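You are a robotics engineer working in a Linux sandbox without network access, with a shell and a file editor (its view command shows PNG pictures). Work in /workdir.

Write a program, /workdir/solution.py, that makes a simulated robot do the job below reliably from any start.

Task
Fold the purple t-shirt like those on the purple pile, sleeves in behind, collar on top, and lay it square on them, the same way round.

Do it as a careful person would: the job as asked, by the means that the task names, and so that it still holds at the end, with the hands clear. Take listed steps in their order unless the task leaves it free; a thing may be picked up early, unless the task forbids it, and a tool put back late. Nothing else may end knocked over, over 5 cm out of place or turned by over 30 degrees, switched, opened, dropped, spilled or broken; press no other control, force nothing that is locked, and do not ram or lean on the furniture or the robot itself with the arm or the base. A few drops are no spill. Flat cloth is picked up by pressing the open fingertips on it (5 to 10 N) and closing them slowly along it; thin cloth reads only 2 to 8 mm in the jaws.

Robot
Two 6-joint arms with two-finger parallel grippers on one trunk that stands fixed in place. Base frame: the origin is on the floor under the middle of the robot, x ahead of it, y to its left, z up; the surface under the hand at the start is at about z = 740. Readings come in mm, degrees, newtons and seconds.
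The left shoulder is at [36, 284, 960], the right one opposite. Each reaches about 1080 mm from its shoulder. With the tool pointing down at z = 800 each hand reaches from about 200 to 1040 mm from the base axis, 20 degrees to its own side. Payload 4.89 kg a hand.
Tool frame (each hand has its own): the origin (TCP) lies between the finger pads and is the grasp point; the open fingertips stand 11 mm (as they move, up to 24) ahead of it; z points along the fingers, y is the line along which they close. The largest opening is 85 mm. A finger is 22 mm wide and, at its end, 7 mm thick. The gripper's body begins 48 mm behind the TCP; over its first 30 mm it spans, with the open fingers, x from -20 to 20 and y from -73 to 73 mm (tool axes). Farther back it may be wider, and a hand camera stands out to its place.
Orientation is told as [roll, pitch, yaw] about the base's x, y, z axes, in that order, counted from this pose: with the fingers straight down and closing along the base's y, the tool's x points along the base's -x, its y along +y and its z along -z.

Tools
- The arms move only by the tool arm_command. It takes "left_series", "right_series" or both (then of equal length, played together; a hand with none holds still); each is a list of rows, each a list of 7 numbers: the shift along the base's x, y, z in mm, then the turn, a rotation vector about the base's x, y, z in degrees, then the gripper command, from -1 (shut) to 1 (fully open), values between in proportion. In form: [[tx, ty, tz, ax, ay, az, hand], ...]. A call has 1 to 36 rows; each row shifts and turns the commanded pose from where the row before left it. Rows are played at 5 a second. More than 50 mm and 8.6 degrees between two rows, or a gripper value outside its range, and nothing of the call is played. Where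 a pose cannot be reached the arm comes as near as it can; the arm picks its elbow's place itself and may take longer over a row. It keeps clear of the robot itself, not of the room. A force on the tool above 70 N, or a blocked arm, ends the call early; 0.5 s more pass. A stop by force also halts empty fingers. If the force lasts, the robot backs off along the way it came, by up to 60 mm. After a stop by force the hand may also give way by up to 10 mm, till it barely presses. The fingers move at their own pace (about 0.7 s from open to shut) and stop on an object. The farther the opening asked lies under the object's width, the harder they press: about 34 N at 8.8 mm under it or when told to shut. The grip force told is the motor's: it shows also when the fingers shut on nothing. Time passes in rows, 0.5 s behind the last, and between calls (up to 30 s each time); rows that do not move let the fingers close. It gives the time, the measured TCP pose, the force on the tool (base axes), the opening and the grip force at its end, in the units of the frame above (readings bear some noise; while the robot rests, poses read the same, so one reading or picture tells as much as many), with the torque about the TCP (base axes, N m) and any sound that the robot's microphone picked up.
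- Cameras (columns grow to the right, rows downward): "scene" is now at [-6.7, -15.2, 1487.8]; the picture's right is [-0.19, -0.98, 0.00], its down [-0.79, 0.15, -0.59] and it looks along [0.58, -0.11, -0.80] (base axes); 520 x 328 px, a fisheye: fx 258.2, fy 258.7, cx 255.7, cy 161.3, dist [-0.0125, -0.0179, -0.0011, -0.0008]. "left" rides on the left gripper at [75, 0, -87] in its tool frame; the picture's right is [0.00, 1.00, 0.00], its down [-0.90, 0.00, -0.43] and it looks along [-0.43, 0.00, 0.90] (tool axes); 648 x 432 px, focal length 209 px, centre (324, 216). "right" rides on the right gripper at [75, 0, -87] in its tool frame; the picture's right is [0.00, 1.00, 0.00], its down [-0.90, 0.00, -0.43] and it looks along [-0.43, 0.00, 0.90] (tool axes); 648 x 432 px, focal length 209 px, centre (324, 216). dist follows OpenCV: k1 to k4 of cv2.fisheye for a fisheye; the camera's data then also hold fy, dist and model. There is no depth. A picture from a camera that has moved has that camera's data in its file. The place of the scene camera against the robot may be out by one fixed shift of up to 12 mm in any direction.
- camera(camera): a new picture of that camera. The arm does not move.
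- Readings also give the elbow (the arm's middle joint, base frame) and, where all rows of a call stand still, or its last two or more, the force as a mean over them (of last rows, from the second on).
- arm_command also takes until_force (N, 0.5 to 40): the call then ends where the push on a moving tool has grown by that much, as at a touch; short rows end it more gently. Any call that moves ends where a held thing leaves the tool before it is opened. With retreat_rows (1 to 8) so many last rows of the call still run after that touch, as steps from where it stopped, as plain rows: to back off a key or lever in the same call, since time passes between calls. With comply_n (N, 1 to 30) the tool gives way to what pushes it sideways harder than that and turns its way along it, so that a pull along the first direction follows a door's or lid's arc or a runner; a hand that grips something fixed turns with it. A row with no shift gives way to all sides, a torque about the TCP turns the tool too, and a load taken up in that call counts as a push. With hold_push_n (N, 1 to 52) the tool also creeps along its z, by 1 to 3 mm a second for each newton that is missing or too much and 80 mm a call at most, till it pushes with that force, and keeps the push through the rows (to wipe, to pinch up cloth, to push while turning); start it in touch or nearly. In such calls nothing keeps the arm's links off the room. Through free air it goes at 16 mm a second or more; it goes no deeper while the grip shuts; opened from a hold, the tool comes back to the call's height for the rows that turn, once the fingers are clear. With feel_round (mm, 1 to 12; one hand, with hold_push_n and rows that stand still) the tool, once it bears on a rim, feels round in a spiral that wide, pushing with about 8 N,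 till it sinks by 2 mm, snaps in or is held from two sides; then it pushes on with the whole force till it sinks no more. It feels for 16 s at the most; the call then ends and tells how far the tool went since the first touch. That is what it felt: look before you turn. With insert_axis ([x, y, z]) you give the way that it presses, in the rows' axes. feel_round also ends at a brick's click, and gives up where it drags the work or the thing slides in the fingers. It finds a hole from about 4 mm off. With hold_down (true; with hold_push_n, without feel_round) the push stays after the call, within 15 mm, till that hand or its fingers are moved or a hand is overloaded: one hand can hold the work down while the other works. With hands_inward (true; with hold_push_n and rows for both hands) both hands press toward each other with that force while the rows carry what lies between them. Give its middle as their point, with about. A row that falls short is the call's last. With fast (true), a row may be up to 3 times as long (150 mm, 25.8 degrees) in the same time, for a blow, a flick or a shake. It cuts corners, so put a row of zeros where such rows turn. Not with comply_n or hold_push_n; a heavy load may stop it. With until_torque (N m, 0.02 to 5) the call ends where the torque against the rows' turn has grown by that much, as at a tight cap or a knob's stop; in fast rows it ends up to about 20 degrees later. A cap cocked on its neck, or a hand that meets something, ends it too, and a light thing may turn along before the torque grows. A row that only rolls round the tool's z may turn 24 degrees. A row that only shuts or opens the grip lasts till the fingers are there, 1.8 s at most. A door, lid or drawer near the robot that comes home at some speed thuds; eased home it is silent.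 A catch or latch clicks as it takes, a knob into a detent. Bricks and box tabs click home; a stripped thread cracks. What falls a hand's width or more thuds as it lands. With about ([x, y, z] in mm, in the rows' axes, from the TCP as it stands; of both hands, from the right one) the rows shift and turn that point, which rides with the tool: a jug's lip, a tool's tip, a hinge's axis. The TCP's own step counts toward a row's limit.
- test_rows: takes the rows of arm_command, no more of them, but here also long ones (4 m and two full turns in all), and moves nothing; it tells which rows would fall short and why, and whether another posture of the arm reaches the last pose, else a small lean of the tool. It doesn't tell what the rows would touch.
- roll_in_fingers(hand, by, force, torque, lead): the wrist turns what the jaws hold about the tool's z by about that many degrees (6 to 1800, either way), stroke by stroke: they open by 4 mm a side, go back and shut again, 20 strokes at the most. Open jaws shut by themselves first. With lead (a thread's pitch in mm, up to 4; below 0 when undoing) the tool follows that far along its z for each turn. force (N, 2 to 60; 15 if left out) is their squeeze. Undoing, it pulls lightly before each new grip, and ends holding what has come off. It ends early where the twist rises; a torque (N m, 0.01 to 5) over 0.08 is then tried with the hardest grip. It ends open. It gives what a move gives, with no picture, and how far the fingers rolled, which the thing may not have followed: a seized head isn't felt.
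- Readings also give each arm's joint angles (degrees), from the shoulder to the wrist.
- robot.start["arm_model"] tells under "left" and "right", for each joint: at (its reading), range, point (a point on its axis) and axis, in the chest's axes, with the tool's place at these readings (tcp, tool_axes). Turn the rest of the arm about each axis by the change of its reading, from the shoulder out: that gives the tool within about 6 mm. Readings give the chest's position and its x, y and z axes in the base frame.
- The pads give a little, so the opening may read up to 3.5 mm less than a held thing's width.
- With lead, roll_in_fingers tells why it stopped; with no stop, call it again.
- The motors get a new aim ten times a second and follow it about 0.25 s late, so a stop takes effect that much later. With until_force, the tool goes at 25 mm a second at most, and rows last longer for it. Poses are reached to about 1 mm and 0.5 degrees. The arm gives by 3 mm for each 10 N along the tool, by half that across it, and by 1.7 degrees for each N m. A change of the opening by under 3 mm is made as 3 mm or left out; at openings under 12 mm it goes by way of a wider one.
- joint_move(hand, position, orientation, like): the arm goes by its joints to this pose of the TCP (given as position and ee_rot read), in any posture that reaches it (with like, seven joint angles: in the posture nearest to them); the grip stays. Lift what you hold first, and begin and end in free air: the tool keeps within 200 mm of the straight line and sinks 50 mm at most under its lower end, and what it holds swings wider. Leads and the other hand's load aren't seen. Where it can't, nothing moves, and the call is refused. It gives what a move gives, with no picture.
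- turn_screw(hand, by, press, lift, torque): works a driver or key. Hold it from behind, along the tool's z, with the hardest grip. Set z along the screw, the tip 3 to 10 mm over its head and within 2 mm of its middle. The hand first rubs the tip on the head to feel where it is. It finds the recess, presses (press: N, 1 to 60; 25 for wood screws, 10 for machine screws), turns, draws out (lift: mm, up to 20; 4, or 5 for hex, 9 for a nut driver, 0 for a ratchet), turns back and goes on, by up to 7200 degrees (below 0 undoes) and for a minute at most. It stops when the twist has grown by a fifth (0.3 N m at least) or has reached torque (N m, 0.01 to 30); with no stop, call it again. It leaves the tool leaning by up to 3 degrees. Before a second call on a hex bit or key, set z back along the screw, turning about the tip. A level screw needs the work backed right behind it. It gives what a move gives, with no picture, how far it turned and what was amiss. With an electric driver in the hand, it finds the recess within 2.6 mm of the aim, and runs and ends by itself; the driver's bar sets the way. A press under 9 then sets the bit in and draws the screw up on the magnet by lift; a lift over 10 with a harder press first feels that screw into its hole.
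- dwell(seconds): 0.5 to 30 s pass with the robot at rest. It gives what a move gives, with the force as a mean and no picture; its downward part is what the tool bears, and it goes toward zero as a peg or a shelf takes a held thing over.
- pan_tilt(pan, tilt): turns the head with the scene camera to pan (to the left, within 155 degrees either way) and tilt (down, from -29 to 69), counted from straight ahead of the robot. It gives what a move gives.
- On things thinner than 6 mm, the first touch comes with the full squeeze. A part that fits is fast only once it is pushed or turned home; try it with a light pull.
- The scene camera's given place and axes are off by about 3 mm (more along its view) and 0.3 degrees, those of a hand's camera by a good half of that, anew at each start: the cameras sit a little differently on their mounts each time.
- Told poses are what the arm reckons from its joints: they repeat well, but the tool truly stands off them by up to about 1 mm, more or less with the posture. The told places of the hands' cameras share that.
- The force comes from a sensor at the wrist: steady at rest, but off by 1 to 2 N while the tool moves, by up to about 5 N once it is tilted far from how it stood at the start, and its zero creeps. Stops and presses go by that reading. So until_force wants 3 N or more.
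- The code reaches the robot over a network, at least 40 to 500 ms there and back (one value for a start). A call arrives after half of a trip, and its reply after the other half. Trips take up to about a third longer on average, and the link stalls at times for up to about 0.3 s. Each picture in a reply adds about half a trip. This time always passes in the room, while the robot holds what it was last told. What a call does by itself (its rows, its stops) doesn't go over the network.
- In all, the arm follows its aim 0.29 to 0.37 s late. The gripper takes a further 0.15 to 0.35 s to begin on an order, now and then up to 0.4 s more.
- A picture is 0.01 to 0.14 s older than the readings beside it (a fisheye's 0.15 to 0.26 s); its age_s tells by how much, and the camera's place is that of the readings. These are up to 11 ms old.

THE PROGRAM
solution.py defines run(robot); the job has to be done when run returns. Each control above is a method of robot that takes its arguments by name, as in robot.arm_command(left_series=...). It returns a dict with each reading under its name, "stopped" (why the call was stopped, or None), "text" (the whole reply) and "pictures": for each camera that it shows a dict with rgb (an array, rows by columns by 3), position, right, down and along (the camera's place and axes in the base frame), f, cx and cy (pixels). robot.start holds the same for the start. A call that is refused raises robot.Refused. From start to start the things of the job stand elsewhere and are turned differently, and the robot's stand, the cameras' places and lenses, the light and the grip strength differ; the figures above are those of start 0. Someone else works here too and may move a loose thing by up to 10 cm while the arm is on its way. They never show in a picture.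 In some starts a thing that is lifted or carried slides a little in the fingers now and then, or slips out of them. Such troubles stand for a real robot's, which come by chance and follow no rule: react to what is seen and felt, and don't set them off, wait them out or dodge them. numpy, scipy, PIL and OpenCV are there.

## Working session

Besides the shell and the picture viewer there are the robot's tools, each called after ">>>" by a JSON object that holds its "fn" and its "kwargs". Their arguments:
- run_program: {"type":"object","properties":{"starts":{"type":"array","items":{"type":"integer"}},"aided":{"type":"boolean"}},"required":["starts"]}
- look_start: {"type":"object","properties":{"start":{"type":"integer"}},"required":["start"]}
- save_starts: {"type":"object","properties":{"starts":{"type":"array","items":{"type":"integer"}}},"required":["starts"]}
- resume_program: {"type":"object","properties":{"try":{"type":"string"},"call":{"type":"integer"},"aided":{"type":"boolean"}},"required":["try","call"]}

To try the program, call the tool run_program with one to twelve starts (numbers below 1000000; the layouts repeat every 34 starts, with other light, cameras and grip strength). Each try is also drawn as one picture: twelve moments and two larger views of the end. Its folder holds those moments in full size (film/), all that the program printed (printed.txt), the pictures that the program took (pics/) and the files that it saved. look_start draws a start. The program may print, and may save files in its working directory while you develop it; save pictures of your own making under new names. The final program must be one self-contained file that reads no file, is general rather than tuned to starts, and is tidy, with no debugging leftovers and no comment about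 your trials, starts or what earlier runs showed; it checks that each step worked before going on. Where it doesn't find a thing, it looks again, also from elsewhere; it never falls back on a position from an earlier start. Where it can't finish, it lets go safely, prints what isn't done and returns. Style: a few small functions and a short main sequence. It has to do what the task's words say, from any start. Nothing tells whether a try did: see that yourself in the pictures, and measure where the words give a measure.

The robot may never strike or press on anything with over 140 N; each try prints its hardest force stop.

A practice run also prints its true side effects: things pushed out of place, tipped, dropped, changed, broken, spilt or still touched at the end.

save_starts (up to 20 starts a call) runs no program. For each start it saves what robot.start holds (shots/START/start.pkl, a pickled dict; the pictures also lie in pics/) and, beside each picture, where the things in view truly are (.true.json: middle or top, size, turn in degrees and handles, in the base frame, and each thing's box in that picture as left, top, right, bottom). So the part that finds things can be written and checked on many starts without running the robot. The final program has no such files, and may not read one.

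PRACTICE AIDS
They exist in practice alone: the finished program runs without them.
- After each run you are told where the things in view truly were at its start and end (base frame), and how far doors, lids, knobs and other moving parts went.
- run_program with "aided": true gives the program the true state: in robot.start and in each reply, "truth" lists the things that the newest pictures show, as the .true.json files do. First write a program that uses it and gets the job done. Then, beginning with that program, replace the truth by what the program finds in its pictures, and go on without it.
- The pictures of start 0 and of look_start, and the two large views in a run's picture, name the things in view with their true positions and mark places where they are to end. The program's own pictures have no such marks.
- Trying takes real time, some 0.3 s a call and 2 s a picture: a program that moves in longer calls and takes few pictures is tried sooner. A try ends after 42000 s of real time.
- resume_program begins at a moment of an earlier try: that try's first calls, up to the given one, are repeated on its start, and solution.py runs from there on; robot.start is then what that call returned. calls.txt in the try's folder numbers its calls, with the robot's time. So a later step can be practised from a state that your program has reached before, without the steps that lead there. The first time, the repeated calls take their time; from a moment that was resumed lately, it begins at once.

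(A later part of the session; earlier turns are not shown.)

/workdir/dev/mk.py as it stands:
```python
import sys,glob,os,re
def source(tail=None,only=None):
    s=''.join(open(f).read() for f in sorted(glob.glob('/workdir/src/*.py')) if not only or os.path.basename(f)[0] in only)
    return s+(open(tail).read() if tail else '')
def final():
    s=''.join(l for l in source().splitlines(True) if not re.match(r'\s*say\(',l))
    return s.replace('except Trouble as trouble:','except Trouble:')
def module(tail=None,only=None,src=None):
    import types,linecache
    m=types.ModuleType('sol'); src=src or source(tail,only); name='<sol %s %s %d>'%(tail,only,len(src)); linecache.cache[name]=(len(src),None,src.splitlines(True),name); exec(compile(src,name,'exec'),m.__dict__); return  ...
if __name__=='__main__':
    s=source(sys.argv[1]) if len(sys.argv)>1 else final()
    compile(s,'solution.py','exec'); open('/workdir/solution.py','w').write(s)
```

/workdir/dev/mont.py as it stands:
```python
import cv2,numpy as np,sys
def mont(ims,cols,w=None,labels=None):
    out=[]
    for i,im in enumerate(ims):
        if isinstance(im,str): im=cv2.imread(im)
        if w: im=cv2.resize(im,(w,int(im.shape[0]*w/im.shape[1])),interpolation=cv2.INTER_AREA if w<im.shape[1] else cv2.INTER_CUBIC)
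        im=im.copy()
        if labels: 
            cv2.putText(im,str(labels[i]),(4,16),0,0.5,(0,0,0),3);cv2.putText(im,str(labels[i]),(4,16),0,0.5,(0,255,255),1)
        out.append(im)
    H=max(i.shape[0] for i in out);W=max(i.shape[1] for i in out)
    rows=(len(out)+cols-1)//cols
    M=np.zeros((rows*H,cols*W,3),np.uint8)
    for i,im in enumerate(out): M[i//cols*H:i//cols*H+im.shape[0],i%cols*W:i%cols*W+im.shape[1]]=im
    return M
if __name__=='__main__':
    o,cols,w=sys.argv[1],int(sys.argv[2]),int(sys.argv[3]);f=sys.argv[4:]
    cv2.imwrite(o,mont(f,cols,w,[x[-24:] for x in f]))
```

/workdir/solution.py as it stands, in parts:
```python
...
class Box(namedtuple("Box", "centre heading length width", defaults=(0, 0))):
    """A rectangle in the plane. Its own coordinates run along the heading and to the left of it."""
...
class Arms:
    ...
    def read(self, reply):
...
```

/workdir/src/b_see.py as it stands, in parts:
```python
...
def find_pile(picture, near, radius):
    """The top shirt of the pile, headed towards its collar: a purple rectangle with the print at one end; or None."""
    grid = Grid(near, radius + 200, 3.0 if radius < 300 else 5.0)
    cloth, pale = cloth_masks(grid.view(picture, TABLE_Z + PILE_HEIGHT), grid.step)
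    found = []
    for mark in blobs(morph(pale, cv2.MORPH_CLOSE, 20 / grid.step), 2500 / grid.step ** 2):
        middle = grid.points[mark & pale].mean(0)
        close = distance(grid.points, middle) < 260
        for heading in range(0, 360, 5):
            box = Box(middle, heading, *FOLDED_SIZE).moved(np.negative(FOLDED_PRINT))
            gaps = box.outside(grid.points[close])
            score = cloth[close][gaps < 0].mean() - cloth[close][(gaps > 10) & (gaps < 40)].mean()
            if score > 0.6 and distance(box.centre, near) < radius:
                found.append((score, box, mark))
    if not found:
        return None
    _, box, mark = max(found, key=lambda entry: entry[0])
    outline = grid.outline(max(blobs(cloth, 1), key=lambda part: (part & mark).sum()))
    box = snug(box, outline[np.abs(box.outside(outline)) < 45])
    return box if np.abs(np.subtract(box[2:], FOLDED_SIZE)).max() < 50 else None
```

```bash
cd /workdir; paste -d'\n' <(sed -n 24,60p /tmp/old.c | cut -c1-130) <(sed -n 24,60p /tmp/new.c | cut -c1-130); grep '==' /tmp/eq2_old.txt | cut -c1-200; echo; grep '==' /tmp/eq2_new.txt | cut -c1-200
```

```text
#23 camera left t=40.4  l(616 315 1192|0 0 -90|F 0 0 0|o 85.0) r(616 55 1192|0 0 90|F 0 0 0|o 85.0) 
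#23 camera left t=40.4  l(616 315 1192|0 0 -90|F 0 0 0|o 85.0) r(616 55 1192|0 0 90|F 0 0 0|o 85.0) 
#24 camera right t=40.6  l(616 315 1192|0 0 -90|F 0 0 0|o 85.0) r(616 55 1192|0 0 90|F 0 0 0|o 85.0) 
#24 camera right t=40.6  l(616 315 1192|0 0 -90|F 0 0 0|o 85.0) r(616 55 1192|0 0 90|F 0 0 0|o 85.0) 
#25 arm_co  t=43.5  l(438 308 775|4 0 -138|F 0 0 0|o 44.0) r(405 172 775|-4 0 102|F 0 0 0|o 48.0) 
#25 arm_co  t=43.5  l(438 308 775|4 0 -138|F 0 0 0|o 44.0) r(405 172 775|-4 0 102|F 0 0 0|o 48.0) 
#26 arm_co  t=45.8  l(438 308 766|4 0 -138|F 0 -2 0|o 3.2) r(405 172 765|-4 0 102|F 1 2 1|o 3.6) 
#26 arm_co  t=45.8  l(438 308 766|4 0 -138|F 0 -2 0|o 3.2) r(405 172 765|-4 0 102|F 1 2 1|o 3.6) 
#27 arm_co  t=48.3  l(640 240 877|0 0 -138|F 0 -1 0|o 3.2) r(601 115 877|0 0 102|F 0 1 0|o 3.6) 
#27 arm_co  t=48.3  l(640 240 877|0 0 -138|F 0 -1 0|o 3.2) r(601 115 877|0 0 102|F 0 1 0|o 3.6) 
#28 camera left t=48.5  l(640 240 877|0 0 -138|F 0 -1 0|o 3.2) r(601 115 877|0 0 102|F 0 1 0|o 3.6) 
#28 camera left t=48.5  l(640 240 877|0 0 -138|F 0 -1 0|o 3.2) r(601 115 877|0 0 102|F 0 1 0|o 3.6) 
#29 camera right t=48.7  l(640 240 877|0 0 -138|F 0 -1 0|o 3.2) r(601 115 877|0 0 102|F 0 1 0|o 3.6) 
#29 camera right t=48.7  l(640 240 877|0 0 -138|F 0 -1 0|o 3.2) r(601 115 877|0 0 102|F 0 1 0|o 3.6) 
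#30 arm_co  t=50.6  l(824 177 780|-20 -11 -136|F 0 -1 1|o 3.2) r(771 55 781|16 -12 101|F 0 1 0|o 3.6) 
#30 arm_co  t=50.6  l(824 177 780|-20 -11 -136|F 0 -1 1|o 3.2) r(771 55 781|16 -12 101|F 0 1 0|o 3.6) 
#31 arm_co  t=51.4  l(824 177 780|-20 -11 -136|F 0 0 0|o 24.0) r(771 55 781|16 -12 101|F 0 0 0|o 24.0) 
#31 arm_co  t=51.4  l(824 177 780|-20 -11 -136|F 0 0 0|o 24.0) r(771 55 781|16 -12 101|F 0 0 0|o 24.0) 
#32 arm_co  t=52.7  l(828 175 894|0 0 -138|F 0 0 0|o 24.0) r(775 53 895|0 0 102|F 0 0 0|o 24.0) 
#32 arm_co  t=52.7  l(829 175 894|0 0 -138|F 0 0 0|o 24.0) r(775 53 895|0 0 102|F 0 0 0|o 24.0) 
#33 arm_co  t=54.8  l(699 278 1192|0 0 -90|F 0 0 0|o 85.0) r(698 18 1192|-4 -2 90|F 0 0 0|o 85.0) 
#33 arm_co  t=54.8  l(700 278 1192|0 0 -90|F 0 0 0|o 85.0) r(698 18 1192|-4 -2 90|F 0 0 0|o 85.0) 
#34 camera left t=55.0  l(699 278 1192|0 0 -90|F 0 0 0|o 85.0) r(698 18 1192|-4 -2 90|F 0 0 0|o 85.0) 
#34 camera left t=55.0  l(700 278 1192|0 0 -90|F 0 0 0|o 85.0) r(698 18 1192|-4 -2 90|F 0 0 0|o 85.0) 
#35 camera right t=55.2  l(699 278 1192|0 0 -90|F 0 0 0|o 85.0) r(698 18 1192|-4 -2 90|F 0 0 0|o 85.0) 
#35 camera right t=55.2  l(700 278 1192|0 0 -90|F 0 0 0|o 85.0) r(698 18 1192|-4 -2 90|F 0 0 0|o 85.0) 
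#36 arm_co  t=57.3  l(699 278 1192|0 0 -90|F 0 0 0|o 85.0) r(484 -225 1012|0 0 90|F 0 0 0|o 85.0) 
#36 arm_co  t=57.3  l(700 278 1192|0 0 -90|F 0 0 0|o 85.0) r(484 -225 1012|0 0 90|F 0 0 0|o 85.0) 
#37 camera right t=57.5  l(699 278 1192|0 0 -90|F 0 0 0|o 85.0) r(484 -225 1012|0 0 90|F 0 0 0|o 85.0) 
#37 camera right t=57.5  l(700 278 1192|0 0 -90|F 0 0 0|o 85.0) r(484 -225 1012|0 0 90|F 0 0 0|o 85.0) 
#38 arm_co  t=60.4  l(847 163 781|-6 0 -93|F 0 0 0|o 64.0) r(766 14 781|6 0 37|F 0 0 0|o 64.0) 
#38 arm_co  t=60.4  l(828 182 781|-6 0 -83|F 0 0 0|o 64.0) r(771 22 781|6 0 47|F 0 0 0|o 64.0) 
#39 arm_co  t=63.1  l(847 163 762|-6 0 -93|F -1 -2 5|o 6.0) r(766 14 762|6 0 37|F 1 2 2|o 3.6) 
#39 arm_co  t=63.1  l(828 182 762|-6 0 -83|F -2 -4 5|o 5.6) r(771 22 762|6 0 47|F 1 4 2|o 4.0) 
#40 arm_co  t=66.0  l(695 237 1039|0 0 -93|F -1 -1 0|o 6.0) r(620 98 1039|0 0 37|F 1 1 0|o 3.6) 
#40 arm_co  t=66.0  l(676 226 1020|0 0 -83|F -1 -2 0|o 5.6) r(622 76 1020|0 0 47|F 1 2 0|o 4.0) 
#41 arm_co  t=70.1  l(339 -220 1050|0 0 -47|F 0 -1 0|o 6.0) r(387 -371 1050|0 0 83|F 0 1 0|o 3.6) 
#41 arm_co  t=69.9  l(345 -217 1034|0 0 -47|F 1 -2 0|o 5.6) r(391 -370 1034|0 0 83|F -1 2 0|o 4.0) 
#42 arm_co  t=73.8  l(513 -162 819|-7 3 -47|F 1 -1 1|o 6.0) r(561 -313 819|7 3 84|F 0 1 1|o 3.6) 
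#42 arm_co  t=73.6  l(508 -163 819|-7 3 -47|F 1 -3 2|o 5.6) r(554 -315 819|7 3 84|F -1 3 1|o 4.0) 
#43 arm_co  t=74.6  l(513 -162 819|-7 3 -47|F 0 0 0|o 40.0) r(561 -313 819|7 3 84|F 0 0 0|o 40.0) 
#43 arm_co  t=74.4  l(508 -163 819|-7 3 -47|F 0 0 0|o 40.0) r(554 -315 819|7 3 84|F 0 0 0|o 40.0) 
#44 arm_co  t=75.7  l(515 -161 934|0 0 -47|F 0 0 0|o 40.0) r(563 -312 934|0 0 83|F 0 0 0|o 40.0) 
#44 arm_co  t=75.5  l(510 -163 934|0 0 -47|F 0 0 0|o 40.0) r(556 -315 934|0 0 83|F 0 0 0|o 40.0) 
#45 arm_co  t=79.0  l(533 -156 848|0 0 43|F 0 0 0|o 30.0) r(582 -304 848|0 0 -7|F 0 0 0|o 30.0) 
#45 arm_co  t=78.8  l(533 -156 848|0 0 43|F 0 0 0|o 30.0) r(582 -304 848|0 0 -7|F 0 0 0|o 30.0) 
#46 arm_co  t=80.3  l(533 -156 817|0 0 43|F 0 0 0|o 30.0) r(582 -304 817|0 0 -7|F 0 0 0|o 30.0) 
#46 arm_co  t=80.1  l(533 -156 817|0 0 43|F 0 0 0|o 30.0) r(582 -304 817|0 0 -7|F 0 0 0|o 30.0) 
#47 arm_co  t=81.2  l(533 -156 913|0 0 43|F 0 0 0|o 30.0) r(582 -304 913|0 0 -7|F 0 0 0|o 30.0) 
#47 arm_co  t=81.0  l(533 -156 913|0 0 43|F 0 0 0|o 30.0) r(582 -304 913|0 0 -7|F 0 0 0|o 30.0) 
#48 arm_co  t=82.9  l(376 -209 848|0 0 43|F 0 0 0|o 30.0) r(425 -357 848|0 0 -7|F 0 0 0|o 30.0) 
#48 arm_co  t=82.7  l(376 -209 848|0 0 43|F 0 0 0|o 30.0) r(425 -357 848|0 0 -7|F 0 0 0|o 30.0) 
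#49 arm_co  t=84.2  l(376 -209 817|0 0 43|F 0 0 0|o 30.0) r(425 -357 817|0 0 -7|F 0 0 0|o 30.0) 
#49 arm_co  t=84.0  l(376 -209 817|0 0 43|F 0 0 0|o 30.0) r(425 -357 817|0 0 -7|F 0 0 0|o 30.0) 
#50 arm_co  t=85.1  l(376 -209 913|0 0 43|F 0 0 0|o 30.0) r(425 -357 913|0 0 -7|F 0 0 0|o 30.0) 
#50 arm_co  t=84.9  l(376 -209 913|0 0 43|F 0 0 0|o 30.0) r(425 -357 913|0 0 -7|F 0 0 0|o 30.0) 
#51 arm_co  t=89.0  l(484 -125 1192|0 0 -90|F 0 0 0|o 85.0) r(484 -385 1192|0 0 90|F 0 0 0|o 85.0) 
#51 arm_co  t=88.8  l(484 -125 1192|0 0 -90|F 0 0 0|o 85.0) r(484 -385 1192|0 0 90|F 0 0 0|o 85.0) 
#52 camera left t=89.2  l(484 -125 1192|0 0 -90|F 0 0 0|o 85.0) r(484 -385 1192|0 0 90|F 0 0 0|o 85.0) 
#52 camera left t=89.0  l(484 -125 1192|0 0 -90|F 0 0 0|o 85.0) r(484 -385 1192|0 0 90|F 0 0 0|o 85.0) 
#53 camera right t=89.4  l(484 -125 1192|0 0 -90|F 0 0 0|o 85.0) r(484 -385 1192|0 0 90|F 0 0 0|o 85.0) 
#53 camera right t=89.2  l(484 -125 1192|0 0 -90|F 0 0 0|o 85.0) r(484 -385 1192|0 0 90|F 0 0 0|o 85.0) 
#54 arm_co  t=92.5  l(372 -77 864|0 -65 -58|F 0 0 0|o 85.0) r(484 -385 1192|0 0 90|F 0 0 0|o 85.0) 
#54 arm_co  t=92.3  l(372 -77 864|0 -65 -58|F 0 0 0|o 85.0) r(484 -385 1192|0 0 90|F 0 0 0|o 85.0) 
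#55 camera left t=92.7  l(372 -77 864|0 -65 -58|F 0 0 0|o 85.0) r(484 -385 1192|0 0 90|F 0 0 0|o 85.0) 
#55 camera left t=92.5  l(372 -77 864|0 -65 -58|F 0 0 0|o 85.0) r(484 -385 1192|0 0 90|F 0 0 0|o 85.0) 
#56 arm_co  t=94.2  l(372 -77 1064|0 -65 -58|F 0 0 0|o 85.0) r(484 -385 1192|0 0 90|F 0 0 0|o 85.0) 
#56 arm_co  t=94.0  l(372 -77 1064|0 -65 -58|F 0 0 0|o 85.0) r(484 -385 1192|0 0 90|F 0 0 0|o 85.0) 
#57 arm_co  t=96.9  l(524 -155 825|0 0 -72|F 0 0 0|o 28.0) r(576 -311 825|0 0 108|F 0 0 0|o 28.0) 
#57 arm_co  t=96.7  l(524 -155 825|0 0 -72|F 0 0 0|o 28.0) r(576 -311 825|0 0 108|F 0 0 0|o 28.0) 
#58 arm_co  t=98.7  l(524 -155 808|0 0 -72|F 0 0 4|o 7.4) r(576 -311 808|0 0 108|F 0 0 1|o 3.6) 
#58 arm_co  t=98.5  l(524 -155 808|0 0 -72|F 0 0 0|o 0.0) r(576 -311 808|0 0 108|F 0 0 2|o 6.6) 
#59 arm_co  t=99.5  l(524 -155 808|0 0 -72|F 0 0 0|o 34.0) r(576 -311 808|0 0 108|F 0 0 0|o 34.0) 
#59 arm_co  t=99.3  l(524 -155 808|0 0 -72|F 0 0 0|o 34.0) r(576 -311 808|0 0 108|F 0 0 0|o 34.0) 
== side 1 [0.  0.  0.2 0.  0.  0. ]
== side -1 [0.  0.  0.2 0.  0.  0. ]
== plan 0.5471581518099102 Box(centre=array([800.4,  92.6]), heading=160, length=0, width=0) 1 ['left', 'right']
== op1 reads [3.2, 2.4000000000000004]
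== crease 0.033 -130 bent 2.4
== second: nape [454.  90.] 0.87 seam 219 hem -9 tip [350. 253.] creases 0.022
== grips ('left', 'right') [340. 132.  13.  10.] [ 347. -107.   13.  -17.]
== strip Box(centre=array([614.6, 178.7]), heading=162.3855326267635, length=454.1052358591095, width=177.38446640676747) out 9.0 off [229.1   6.5] widths [186. 179. 184. 176. 176.]
== slide 0 held {'left': array([427.9, -66.3]), 'right': array([417.1,  65.3])} op3 reads {'left': 3.2, 'right': 3.6} op2 side right
== hem [22.  5.] 186 4
== faults: moon [-28.  12.] turn 1 out 24 creases 0.181
== packet Box(centre=array([738.6, 124.7]), heading=332.2445848192775, length=238.82837736661236, width=211.17004228051303) ['its collar is out of place', 'a part sticks out']
== pile Box(centre=array([ 483.8, -255. ]), heading=18.379107226132383, length=242.1013975170413, width=213.010459047544)
== edges [2, -16]
== corners {'left': array([101.4,  95.8]), 'right': array([ 99.3, -95.8])}
== op4 reads [6.0, 3.6]
== faults: moon [-13.   5.] turn 16 out 19 creases 0.255
== END ['its collar is out of place', 'a part sticks out']
== side view [ 0  0  0 12 13 15 25 36 48 49 49 48 46 44 43 45 47 55 55 54 48 46 48 49 43] 55.0
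== apart reads [7.4, 3.6] [28, 28]
== apart reads [7.200000000000001, 4.800000000000001] [23, 28]
== apart reads [4.2, 4.4] [18, 28]
== print pixels 483
== lay 1.1 Box(centre=array([777.7, 342.8]), heading=210, length=0, width=0) -1 -1 170.99374261276205

== side 1 [0.  0.  0.2 0.  0.  0. ]
== side -1 [0.  0.  0.2 0.  0.  0. ]
== plan 0.5471581518099102 Box(centre=array([800.4,  92.6]), heading=160, length=0, width=0) 1 ['left', 'right']
== op1 reads [3.2, 2.4000000000000004]
== crease 0.033 -130 bent 2.4
== second: nape [454.  90.] seam 219 hem -9 tip [350. 253.] faults [0.8 0.6 0.2 0.2 0.1]
== grips ('left', 'right') [340. 132.  13.  10.] [ 347. -107.   13.  -17.]
== strip Box(centre=array([614.6, 178.7]), heading=162.38553524434886, length=454.1052603160018, width=177.3844599249707) out 9.0 off [229.1   6.5] widths [186. 179. 184. 176. 176.]
== slide 0 held {'left': array([427.9, -66.3]), 'right': array([417.1,  65.3])} op3 reads {'left': 3.2, 'right': 3.6} op2 side right
== hem [22.  5.] 186 4
== faults: moon [-28.  21.] turn -12 out 9 creases 0.126
== packet Box(centre=array([732.8, 123.7]), heading=341.8321248411977, length=227.83175952390218, width=233.1801857648745) ['its collar is out of place']
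== pile Box(centre=array([ 483.8, -255. ]), heading=18.379107226132383, length=242.1013975170413, width=213.010459047544)
== corners {'left': array([95.9, 96. ]), 'right': array([ 91.4, -96. ])}
== op4 reads [5.6, 4.0]
== END ['its print is not on top']
== side view [ 0  0  0 12 13 15 33 42 46 48 55 69 79 86 84 81 80 78 77 73 66 57 48  0  0] 84.0
== apart reads [0.0, 6.6] [28, 28]
== apart reads [4.0, 5.2] [37, 28]
== lay 0.3 Box(centre=array([351.6, 221.8]), heading=-15, length=0, width=0) 1 1 170.99374261276313
```

```bash
cd /workdir; grep -n -A14 "^def pat_down" dev/sol_023.py; for f in runs/023_*/log.txt; do grep -A7 '== peek' $f | grep '^#\|!' | head -5 | cut -c1-190; echo; done | head -70; grep -n "collide" -B8 mock/world.py | head -50
```

```text
1292:def pat_down(arms, pile, level):
1293-    """Flattens the two corners by which the shirt was held."""
1294-    def stop(height):
1295-        spots = {hand: pile.place((78, SIDE[hand] * 78)) for hand in HANDS}
1296-        return {hand: reaching(hand, spot, level + height, pile.heading + SIDE[hand] * 25 * (np.linalg.norm(spot - BASE[hand]) < UPRIGHT_REACH), 30)
1297-                for hand, spot in spots.items()}
1298-    arms.move(stop(110), stop(45))
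1299-    arms.move(stop(V["pat"]), step=10)
1300-    arms.move(stop(120))
1301-
1302-
1303-def height_on_pile(arms, pile):
1304-    """How high the cloth stands above the pile, as the left hand's camera sees it from the side."""
1305-    ways = (along(bearing(pile.centre - BASE["left"]) - turn) for turn in range(0, 181, 10))
1306-    way = next(way for way in ways if np.linalg.norm(pile.centre - 430 * way - BASE["left"]) > 325)












73-            if not 150<S0.arm_span(h,type('P',(),dict(point=tip-0.0*M[:,2],pointing=lambda _=None:M[:,2]))())<812: s.note('out of reach %s %s'%(h,tip.round()))
74-            yb=np.interp(s.w[h],[0,85],[25,52])
75-            parts[h]=[(P(0,0,15),P(0,0,-40),14+s.w[h]/2),(P(0,yb,-60),P(0,-yb,-60),22),(P(0,0,-100),P(0,0,-200),42),(P(85,-25,-100),P(85,25,-100),28),(P(0,0,-242),P(0,0,-290),60)]
76-            w5=P(0,0,-242); ow=np.r_[S0.along(S0.arm_heading(h,w5)),0]; w4=w5-100*S0.unit(np.cross(M[:,2],np.r_[S0.across(ow[:2]),0])); lat=S0.SIDE[h]*np.r_[S0.across(ow[:2]),0]
77-            parts[h]+=[(w5,w4,45),(w4,w4+127*lat,45)]
78-            low=min(min(a[2],b[2])-r-Z-s.floor(a[:2]) for a,b,r in parts[h][1:])
79-            if low<0: s.note('hand body on table %s %.0f'%(h,low))
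80-        d=min(segdist(a,b,c,e)-r-q for a,b,r in parts['left'] for c,e,q in parts['right'])
81:        if d<0: s.note('hands collide %.0f'%d)
```

```bash
cd /workdir; for f in runs/023_*/log.txt; do echo $f; grep '^#\|!\|END' $f | grep -B7 'END' | head -4 | cut -c1-170;  done | head -70
```

```text
runs/023_start250/log.txt
#104 arm_co  t=272.8 real=4171 l(768 -111 933|2 -1 -88|F 0 -0 0|o 40.0) r(776 -275 934|0 0 -70|F 0 -0 -1|o 40.7) 
#105 arm_co  t=276.4 real=4180 l(796 -114 849|-1 -2 2|F 0 0 0|o 30.4) r(804 -271 849|0 0 -22|F -0 -0 1|o 29.7) 
#106 arm_co  t=278.1 real=4208 l(796 -114 818|-1 -1 2|F -0 1 2|o 30.4) r(803 -270 817|0 -0 -22|F 0 0 0|o 29.7) 
#107 arm_co  t=280.4 real=4237 l(794 -114 922|-3 -5 2|F -0 -0 1|o 30.4) r(803 -271 923|0 0 -22|F 1 1 1|o 29.7) 
runs/023_start251/log.txt
#220 arm_co  t=579.6 real=7136 l(561 -31 934|-0 0 -137|F -1 0 -1|o 39.9) r(440 -142 934|0 0 -88|F -0 0 -0|o 40.3) 
#221 arm_co  t=587.7 real=7148 l(575 -52 849|-0 -0 128|F -1 0 -0|o 30.0) r(462 -159 848|0 0 177|F 0 0 0|o 30.0) 
#222 arm_co  t=589.2 real=7172 l(575 -52 817|-0 -0 129|F -0 0 2|o 30.0) r(461 -159 818|-0 -0 177|F 0 0 2|o 30.4) 
#223 arm_co  t=590.6 real=7189 l(575 -52 923|0 0 128|F -1 1 -1|o 30.0) r(461 -160 923|-0 0 177|F 0 0 -0|o 30.4) 
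runs/023_start252/log.txt
#125 arm_co  t=376.1 real=5798 l(836 -171 931|20 -9 -95|F -0 0 0|o 39.6) r(845 -346 934|0 0 -82|F 0 -0 -0|o 40.3) 
#126 arm_co  t=383.5 real=5821 l(873 -180 845|-11 28 129|F -0 0 1|o 29.6) r(875 -343 848|0 -0 156|F -0 -0 0|o 30.3) 
#127 arm_co  t=385.2 real=5909 l(874 -182 818|-10 26 129|F -1 1 7|o 30.0) r(874 -343 817|0 0 156|F -0 -0 0|o 30.3) 
#128 arm_co  t=386.9 real=5943 l(873 -180 916|-12 30 128|F -0 0 -0|o 29.6) r(874 -342 923|0 0 156|F -0 0 -0|o 30.3) 
runs/023_start253/log.txt
runs/023_start254/log.txt
#197 arm_co  t=523.2 real=7641 l(694 11 934|0 0 -95|F 1 0 -0|o 40.1) r(677 -153 934|0 0 -45|F -0 -1 -1|o 40.5) 
#198 arm_co  t=530.6 real=7648 l(718 5 848|-0 -0 137|F 1 -0 0|o 30.0) r(701 -150 849|-0 -0 172|F -0 -1 -0|o 30.4) 
#199 arm_co  t=532.2 real=7663 l(716 4 817|0 0 138|F -0 0 1|o 30.0) r(702 -151 816|0 0 171|F -0 -1 0|o 30.4) 
#200 arm_co  t=533.6 real=7676 l(716 4 923|-0 0 137|F 0 0 -0|o 30.0) r(702 -152 923|-0 0 172|F -1 -1 -1|o 30.4) 
runs/023_start255/log.txt
#138 arm_co  t=367.8 real=5374 l(597 -276 935|0 0 -88|F 0 -0 -0|o 40.1) r(604 -439 934|-0 -0 92|F 0 -0 0|o 39.4) 
#139 arm_co  t=372.0 real=5384 l(624 -277 849|0 0 2|F 0 1 -0|o 30.3) r(629 -434 848|0 0 -22|F 1 -0 0|o 29.6) 
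#140 arm_co  t=373.5 real=5432 l(624 -278 818|0 0 2|F 0 -0 2|o 30.3) r(630 -434 817|0 -0 -23|F -0 -0 2|o 29.6) 
#141 arm_co  t=374.9 real=5476 l(622 -277 922|-3 -3 2|F 0 1 -0|o 30.3) r(630 -434 923|0 0 -22|F 0 0 -0|o 29.6) 
runs/023_start256/log.txt
#150 arm_co  t=440.6 real=6911 l(646 -233 934|-0 0 -91|F -1 0 -0|o 39.6) r(644 -397 934|0 0 89|F 0 -1 -1|o 40.0) 
#151 arm_co  t=447.4 real=6925 l(671 -236 848|-0 0 122|F -0 0 -1|o 30.0) r(669 -391 847|0 -0 150|F -1 -0 -0|o 30.0) 
#152 arm_co  t=449.4 real=6954 l(671 -236 818|0 -0 121|F 0 0 1|o 30.0) r(669 -392 817|0 0 150|F -0 -1 1|o 30.0) 
#153 arm_co  t=451.0 real=6975 l(670 -235 922|-1 4 121|F 1 0 -1|o 30.0) r(669 -392 922|-0 -0 150|F -0 0 -0|o 30.0) 
runs/023_start257/log.txt
runs/023_start258/log.txt
#95 arm_co  t=263.3 real=3981 l(772 -116 934|2 -1 -90|F -1 0 0|o 39.9) r(762 -281 933|-0 0 -82|F 1 -1 1|o 40.3) 
#96 arm_co  t=267.0 real=3989 l(790 -121 849|-1 -2 0|F -1 -0 1|o 30.0) r(792 -276 849|0 -0 -25|F -0 1 1|o 30.4) 
#97 arm_co  t=268.6 real=4023 l(790 -120 818|-1 -1 0|F -1 -0 2|o 30.0) r(792 -277 817|0 0 -25|F -0 0 3|o 30.4) 
#98 arm_co  t=270.1 real=4052 l(789 -120 921|-2 -5 0|F -0 1 -0|o 30.0) r(792 -277 922|-0 0 -25|F 0 0 0|o 30.4) 
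runs/023_start259/log.txt
#104 arm_co  t=293.7 real=4342 l(635 -168 934|0 0 -83|F -0 0 -0|o 40.3) r(658 -330 934|-0 -0 -63|F -0 0 1|o 40.3) 
#105 arm_co  t=298.1 real=4349 l(658 -169 848|0 0 32|F -0 -0 1|o 30.4) r(677 -324 848|0 0 -18|F -0 -0 1|o 30.4) 
#106 arm_co  t=299.9 real=4375 l(658 -170 818|0 -0 32|F 0 0 1|o 30.4) r(678 -324 817|0 0 -18|F -0 -0 2|o 30.4) 
#107 arm_co  t=301.5 real=4405 l(658 -169 922|0 0 32|F -0 -0 -1|o 30.4) r(677 -324 923|0 -0 -18|F -1 -0 0|o 30.4) 
runs/023_start260/log.txt
#193 arm_co  t=561.3 real=7250 l(512 -261 934|-0 0 -96|F 1 -1 0|o 40.2) r(493 -424 934|-0 0 84|F -0 0 -1|o 40.6) 
#194 arm_co  t=568.3 real=7257 l(537 -268 847|0 0 114|F 0 -1 1|o 30.0) r(518 -424 848|0 -0 142|F -0 -0 -0|o 30.4) 
#195 arm_co  t=570.1 real=7275 l(536 -268 817|-0 0 114|F 1 -0 2|o 30.0) r(519 -423 817|0 -0 143|F 0 0 0|o 30.4) 
#196 arm_co  t=571.9 real=7295 l(536 -268 922|0 -0 114|F 0 -0 1|o 30.0) r(518 -422 924|-0 0 142|F 0 -0 -2|o 30.4) 
runs/023_start261/log.txt
```

```bash
cd /workdir; python3 - <<'EOF'
import re
p='src/b_see.py'; s=open(p).read()
old="""        for heading in range(0, 360, 5):
            box = Box(middle"""
assert s.count(old)==1
open(p,'w').write(s.replace(old,"""        for heading in range(-180, 180, 5):
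            box = Box(middle"""))
EOF
grep -n "\.heading" src/*.py | grep -v "Box(\|say(" | cut -c1-190
python3 dev/mk.py && awk 'length>120{print FILENAME": "FNR": "length}' solution.py; wc -l solution.py; python3 dev/mk.py dev/tail.py; cp solution.py dev/sol_024.py; python3 -c "import solution"
```

```text
src/a_head.py:70:        return np.array([along(self.heading), along(self.heading + 90)])
src/e_plan.py:87:            to_wall = along(pile.heading + wrap(self.table.heading + 90 - pile.heading, 180))
src/e_plan.py:157:            return first_side + second_side + in_half + room + (wrap(heading + 180 - self.pile.heading) / 120) ** 2
src/g_spread.py:102:        caught = try_pinch(arms, grips, level + 20, 6, -box.heading)
src/g_spread.py:125:        packet = sight.box(wrap(sight.chest.heading), *PACKET_SIZE)
src/h_fold.py:122:    box = sight.box(place.heading, *STRIP_SIZE)
src/h_fold.py:134:    inward = -along(strip.heading + 30 * way)
src/i_pile.py:50:             "it lies askew": abs(wrap(sight.chest.heading - box.heading)) / 28,
src/i_pile.py:78:                     PILE_HEIGHT + 16 + rise * depth, wrap(pile.heading - packet.heading), -lean * pile.axes()[0])
src/i_pile.py:91:        return reaching(hand, spot, PILE_HEIGHT + height, pile.heading + splay, 30)
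src/i_pile.py:102:    packet = sight.box(expected.heading, *PACKET_SIZE)
solution.py: 620: 121
solution.py: 634: 121
solution.py: 1257: 121
1455 solution.py
```

>>> {"fn": "run_program", "kwargs": {"starts": [291,288,304,338,300,273,301,296,298,302,305,272], "aided": true}}

```text
start 291: the program ran to its end; ended at 441 s after 143 calls; force stops 0; side effects: none; picture: runs/024_start291/film.png
truly, at the start (base frame, mm): purple t-shirt middle [514.0, 270.0, 766.0], its own corners (two of the hem, then the upper outer ends) [[435.0, 333.0, 742.0], [530.0, 196.0, 742.0], [552.0, 213.0, 756.0], [506.0, 348.0, 741.0]], the middle of its top edge [608.0, 188.0, 748.0], 20% lying open; folded purple t-shirt middle [469.0, -7.0, 771.0], turned -96.0 degrees; folded purple t-shirt middle [478.0, -10.0, 750.0], turned -99.0 degrees
truly, at the end (base frame, mm): purple t-shirt middle [609.0, 368.0, 746.0], its own corners (two of the hem, then the upper outer ends) [[417.0, 591.0, 745.0], [350.0, 291.0, 742.0], [697.0, 146.0, 755.0], [752.0, 510.0, 741.0]], the middle of its top edge [818.0, 306.0, 742.0], 87% lying open
Not done: dev cap

start 288: the program ran to its end; ended at 402 s after 149 calls; force stops 0; side effects: none; picture: runs/024_start288/film.png
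truly, at the start (base frame, mm): purple t-shirt middle [602.0, 261.0, 766.0], its own corners (two of the hem, then the upper outer ends) [[536.0, 337.0, 742.0], [605.0, 186.0, 742.0], [629.0, 199.0, 756.0], [607.0, 339.0, 741.0]], the middle of its top edge [680.0, 164.0, 748.0], 20% lying open; folded purple t-shirt middle [632.0, -68.0, 771.0], turned -94.0 degrees; folded purple t-shirt middle [642.0, -68.0, 750.0], turned -96.0 degrees
truly, at the end (base frame, mm): purple t-shirt middle [624.0, -64.0, 794.0], its own corners (two of the hem, then the upper outer ends) [[716.0, -47.0, 793.0], [704.0, -142.0, 789.0], [667.0, -52.0, 794.0], [628.0, -101.0, 808.0]], the middle of its top edge [720.0, -75.0, 784.0], 27% lying open

start 304: the program ran to its end; ended at 443 s after 179 calls; force stops 0; side effects: none; picture: runs/024_start304/film.png
truly, at the start (base frame, mm): purple t-shirt middle [707.0, -307.0, 766.0], its own corners (two of the hem, then the upper outer ends) [[657.0, -219.0, 742.0], [695.0, -381.0, 742.0], [721.0, -373.0, 756.0], [728.0, -231.0, 741.0]], the middle of its top edge [764.0, -418.0, 748.0], 20% lying open; folded purple t-shirt middle [453.0, -485.0, 771.0], turned -128.0 degrees; folded purple t-shirt middle [468.0, -486.0, 750.0], turned -131.0 degrees
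truly, at the end (base frame, mm): purple t-shirt middle [852.0, -271.0, 746.0], its own corners (two of the hem, then the upper outer ends) [[1071.0, -393.0, 748.0], [952.0, -496.0, 742.0], [601.0, -332.0, 745.0], [768.0, -206.0, 754.0]], the middle of its top edge [730.0, -90.0, 742.0], 70% lying open; folded purple t-shirt middle [452.0, -485.0, 771.0], turned -129.0 degrees; folded purple t-shirt middle [467.0, -487.0, 750.0], turned -132.0 degrees
Not done: dev cap

start 338: the program ran to its end; ended at 438 s after 148 calls; force stops 0; side effects: none; picture: runs/024_start338/film.png
truly, at the start (base frame, mm): purple t-shirt middle [707.0, -307.0, 766.0], its own corners (two of the hem, then the upper outer ends) [[657.0, -220.0, 742.0], [695.0, -381.0, 742.0], [721.0, -374.0, 756.0], [728.0, -231.0, 741.0]], the middle of its top edge [764.0, -418.0, 748.0], 20% lying open; folded purple t-shirt middle [453.0, -485.0, 771.0], turned -128.0 degrees; folded purple t-shirt middle [468.0, -486.0, 750.0], turned -131.0 degrees
truly, at the end (base frame, mm): purple t-shirt middle [729.0, -258.0, 748.0], its own corners (two of the hem, then the upper outer ends) [[512.0, -338.0, 742.0], [665.0, -498.0, 745.0], [857.0, -248.0, 747.0], [716.0, -47.0, 741.0]], the middle of its top edge [900.0, -138.0, 758.0], 74% lying open; folded purple t-shirt middle [452.0, -485.0, 771.0], turned -128.0 degrees; folded purple t-shirt middle [467.0, -487.0, 750.0], turned -131.0 degrees
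Not done: dev cap

start 300: the program ran to its end; ended at 1406 s after 1152 calls; force stops 0; side effects: none; picture: runs/024_start300/film.png
truly, at the start (base frame, mm): purple t-shirt middle [821.0, -16.0, 766.0], its own corners (two of the hem, then the upper outer ends) [[778.0, 75.0, 742.0], [803.0, -90.0, 742.0], [830.0, -84.0, 756.0], [847.0, 57.0, 741.0]], the middle of its top edge [869.0, -132.0, 748.0], 20% lying open; folded purple t-shirt middle [585.0, -243.0, 771.0], turned -143.0 degrees; folded purple t-shirt middle [589.0, -253.0, 750.0], turned -146.0 degrees
truly, at the end (base frame, mm): purple t-shirt middle [592.0, -217.0, 794.0], its own corners (two of the hem, then the upper outer ends) [[668.0, -267.0, 788.0], [579.0, -353.0, 785.0], [615.0, -217.0, 793.0], [594.0, -276.0, 792.0]], the middle of its top edge [662.0, -311.0, 790.0], 28% lying open
Not done: the shirt could not be folded

start 273: the program ran to its end; ended at 521 s after 188 calls; force stops 0; side effects: none; picture: runs/024_start273/film.png
truly, at the start (base frame, mm): purple t-shirt middle [687.0, 4.0, 766.0], its own corners (two of the hem, then the upper outer ends) [[655.0, 100.0, 742.0], [661.0, -66.0, 742.0], [688.0, -64.0, 756.0], [722.0, 74.0, 741.0]], the middle of its top edge [721.0, -116.0, 748.0], 20% lying open; folded purple t-shirt middle [526.0, -178.0, 771.0], turned -129.0 degrees; folded purple t-shirt middle [541.0, -180.0, 750.0], turned -131.0 degrees
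truly, at the end (base frame, mm): purple t-shirt middle [520.0, -157.0, 795.0], its own corners (two of the hem, then the upper outer ends) [[608.0, -203.0, 783.0], [524.0, -285.0, 789.0], [541.0, -157.0, 787.0], [514.0, -207.0, 806.0]], the middle of its top edge [586.0, -240.0, 783.0], 27% lying open

start 301: the program ran to its end; ended at 410 s after 173 calls; force stops 0; side effects: none; picture: runs/024_start301/film.png
truly, at the start (base frame, mm): purple t-shirt middle [493.0, 203.0, 766.0], its own corners (two of the hem, then the upper outer ends) [[411.0, 260.0, 742.0], [515.0, 130.0, 742.0], [535.0, 148.0, 756.0], [480.0, 280.0, 741.0]], the middle of its top edge [593.0, 127.0, 748.0], 20% lying open; folded purple t-shirt middle [399.0, -122.0, 771.0], turned -92.0 degrees; folded purple t-shirt middle [408.0, -120.0, 750.0], turned -94.0 degrees
truly, at the end (base frame, mm): purple t-shirt middle [386.0, -122.0, 794.0], its own corners (two of the hem, then the upper outer ends) [[497.0, -51.0, 787.0], [458.0, -169.0, 787.0], [427.0, -76.0, 791.0], [386.0, -132.0, 786.0]], the middle of its top edge [492.0, -151.0, 791.0], 28% lying open
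Not done: dev cap, faults

start 296: the program ran to its end; ended at 497 s after 187 calls; force stops 0; side effects: none; picture: runs/024_start296/film.png
truly, at the start (base frame, mm): purple t-shirt middle [511.0, -109.0, 766.0], its own corners (two of the hem, then the upper outer ends) [[424.0, -58.0, 742.0], [538.0, -180.0, 742.0], [556.0, -160.0, 756.0], [492.0, -33.0, 741.0]], the middle of its top edge [616.0, -177.0, 748.0], 20% lying open; folded purple t-shirt middle [534.0, -361.0, 771.0], turned -92.0 degrees; folded purple t-shirt middle [543.0, -360.0, 750.0], turned -95.0 degrees
truly, at the end (base frame, mm): purple t-shirt middle [539.0, 66.0, 749.0], its own corners (two of the hem, then the upper outer ends) [[307.0, 152.0, 742.0], [293.0, -48.0, 743.0], [685.0, -38.0, 748.0], [599.0, 165.0, 741.0]], the middle of its top edge [743.0, 22.0, 745.0], 70% lying open; folded purple t-shirt middle [534.0, -361.0, 771.0], turned -92.0 degrees
Not done: dev cap

start 298: the program ran to its end; ended at 436 s after 183 calls; force stops 0; side effects: none; picture: runs/024_start298/film.png
truly, at the start (base frame, mm): purple t-shirt middle [421.0, 61.0, 766.0], its own corners (two of the hem, then the upper outer ends) [[330.0, 105.0, 742.0], [453.0, -7.0, 742.0], [470.0, 15.0, 756.0], [395.0, 135.0, 741.0]], the middle of its top edge [531.0, 3.0, 748.0], 20% lying open; folded purple t-shirt middle [447.0, -252.0, 771.0], turned -103.0 degrees; folded purple t-shirt middle [457.0, -255.0, 750.0], turned -106.0 degrees
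truly, at the end (base frame, mm): purple t-shirt middle [446.0, -253.0, 793.0], its own corners (two of the hem, then the upper outer ends) [[545.0, -246.0, 788.0], [503.0, -371.0, 788.0], [482.0, -251.0, 787.0], [454.0, -310.0, 795.0]], the middle of its top edge [548.0, -282.0, 783.0], 28% lying open

start 302: the program ran to its end; ended at 507 s after 217 calls; force stops 0; side effects: none; picture: runs/024_start302/film.png
truly, at the start (base frame, mm): purple t-shirt middle [396.0, 16.0, 766.0], its own corners (two of the hem, then the upper outer ends) [[326.0, 88.0, 742.0], [403.0, -59.0, 742.0], [427.0, -45.0, 756.0], [397.0, 94.0, 741.0]], the middle of its top edge [480.0, -77.0, 748.0], 20% lying open; folded purple t-shirt middle [499.0, -325.0, 771.0], turned -83.0 degrees; folded purple t-shirt middle [511.0, -315.0, 750.0], turned -85.0 degrees
truly, at the end (base frame, mm): purple t-shirt middle [489.0, -332.0, 794.0], its own corners (two of the hem, then the upper outer ends) [[582.0, -281.0, 783.0], [584.0, -411.0, 783.0], [517.0, -335.0, 786.0], [492.0, -346.0, 797.0]], the middle of its top edge [607.0, -311.0, 783.0], 28% lying open; folded purple t-shirt middle [499.0, -325.0, 771.0], turned -83.0 degrees
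Not done: dev cap, faults

start 305: the program ran to its end; ended at 528 s after 208 calls; force stops 0; side effects: none; picture: runs/024_start305/film.png
truly, at the start (base frame, mm): purple t-shirt middle [602.0, 50.0, 766.0], its own corners (two of the hem, then the upper outer ends) [[502.0, 58.0, 742.0], [657.0, -3.0, 742.0], [666.0, 24.0, 756.0], [552.0, 109.0, 741.0]], the middle of its top edge [726.0, 34.0, 748.0], 20% lying open; folded purple t-shirt middle [536.0, -251.0, 771.0], turned -86.0 degrees; folded purple t-shirt middle [548.0, -243.0, 750.0], turned -88.0 degrees
truly, at the end (base frame, mm): purple t-shirt middle [678.0, 163.0, 755.0], its own corners (two of the hem, then the upper outer ends) [[667.0, 317.0, 742.0], [806.0, 178.0, 747.0], [688.0, 179.0, 748.0], [665.0, 172.0, 752.0]], the middle of its top edge [738.0, 255.0, 747.0], 30% lying open
Not done: dev cap

start 272: the program ran to its end; ended at 424 s after 160 calls; force stops 0; side effects: none; picture: runs/024_start272/film.png
truly, at the start (base frame, mm): purple t-shirt middle [530.0, -15.0, 766.0], its own corners (two of the hem, then the upper outer ends) [[435.0, 20.0, 742.0], [568.0, -80.0, 742.0], [583.0, -57.0, 756.0], [497.0, 57.0, 741.0]], the middle of its top edge [645.0, -64.0, 748.0], 20% lying open; folded purple t-shirt middle [500.0, -315.0, 771.0], turned -76.0 degrees; folded purple t-shirt middle [511.0, -302.0, 750.0], turned -78.0 degrees
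truly, at the end (base frame, mm): purple t-shirt middle [558.0, 141.0, 746.0], its own corners (two of the hem, then the upper outer ends) [[650.0, 393.0, 746.0], [809.0, 204.0, 742.0], [657.0, -76.0, 742.0], [492.0, 79.0, 755.0]], the middle of its top edge [387.0, 8.0, 742.0], 78% lying open; folded purple t-shirt middle [500.0, -314.0, 771.0], turned -76.0 degrees
Not done: dev cap
```

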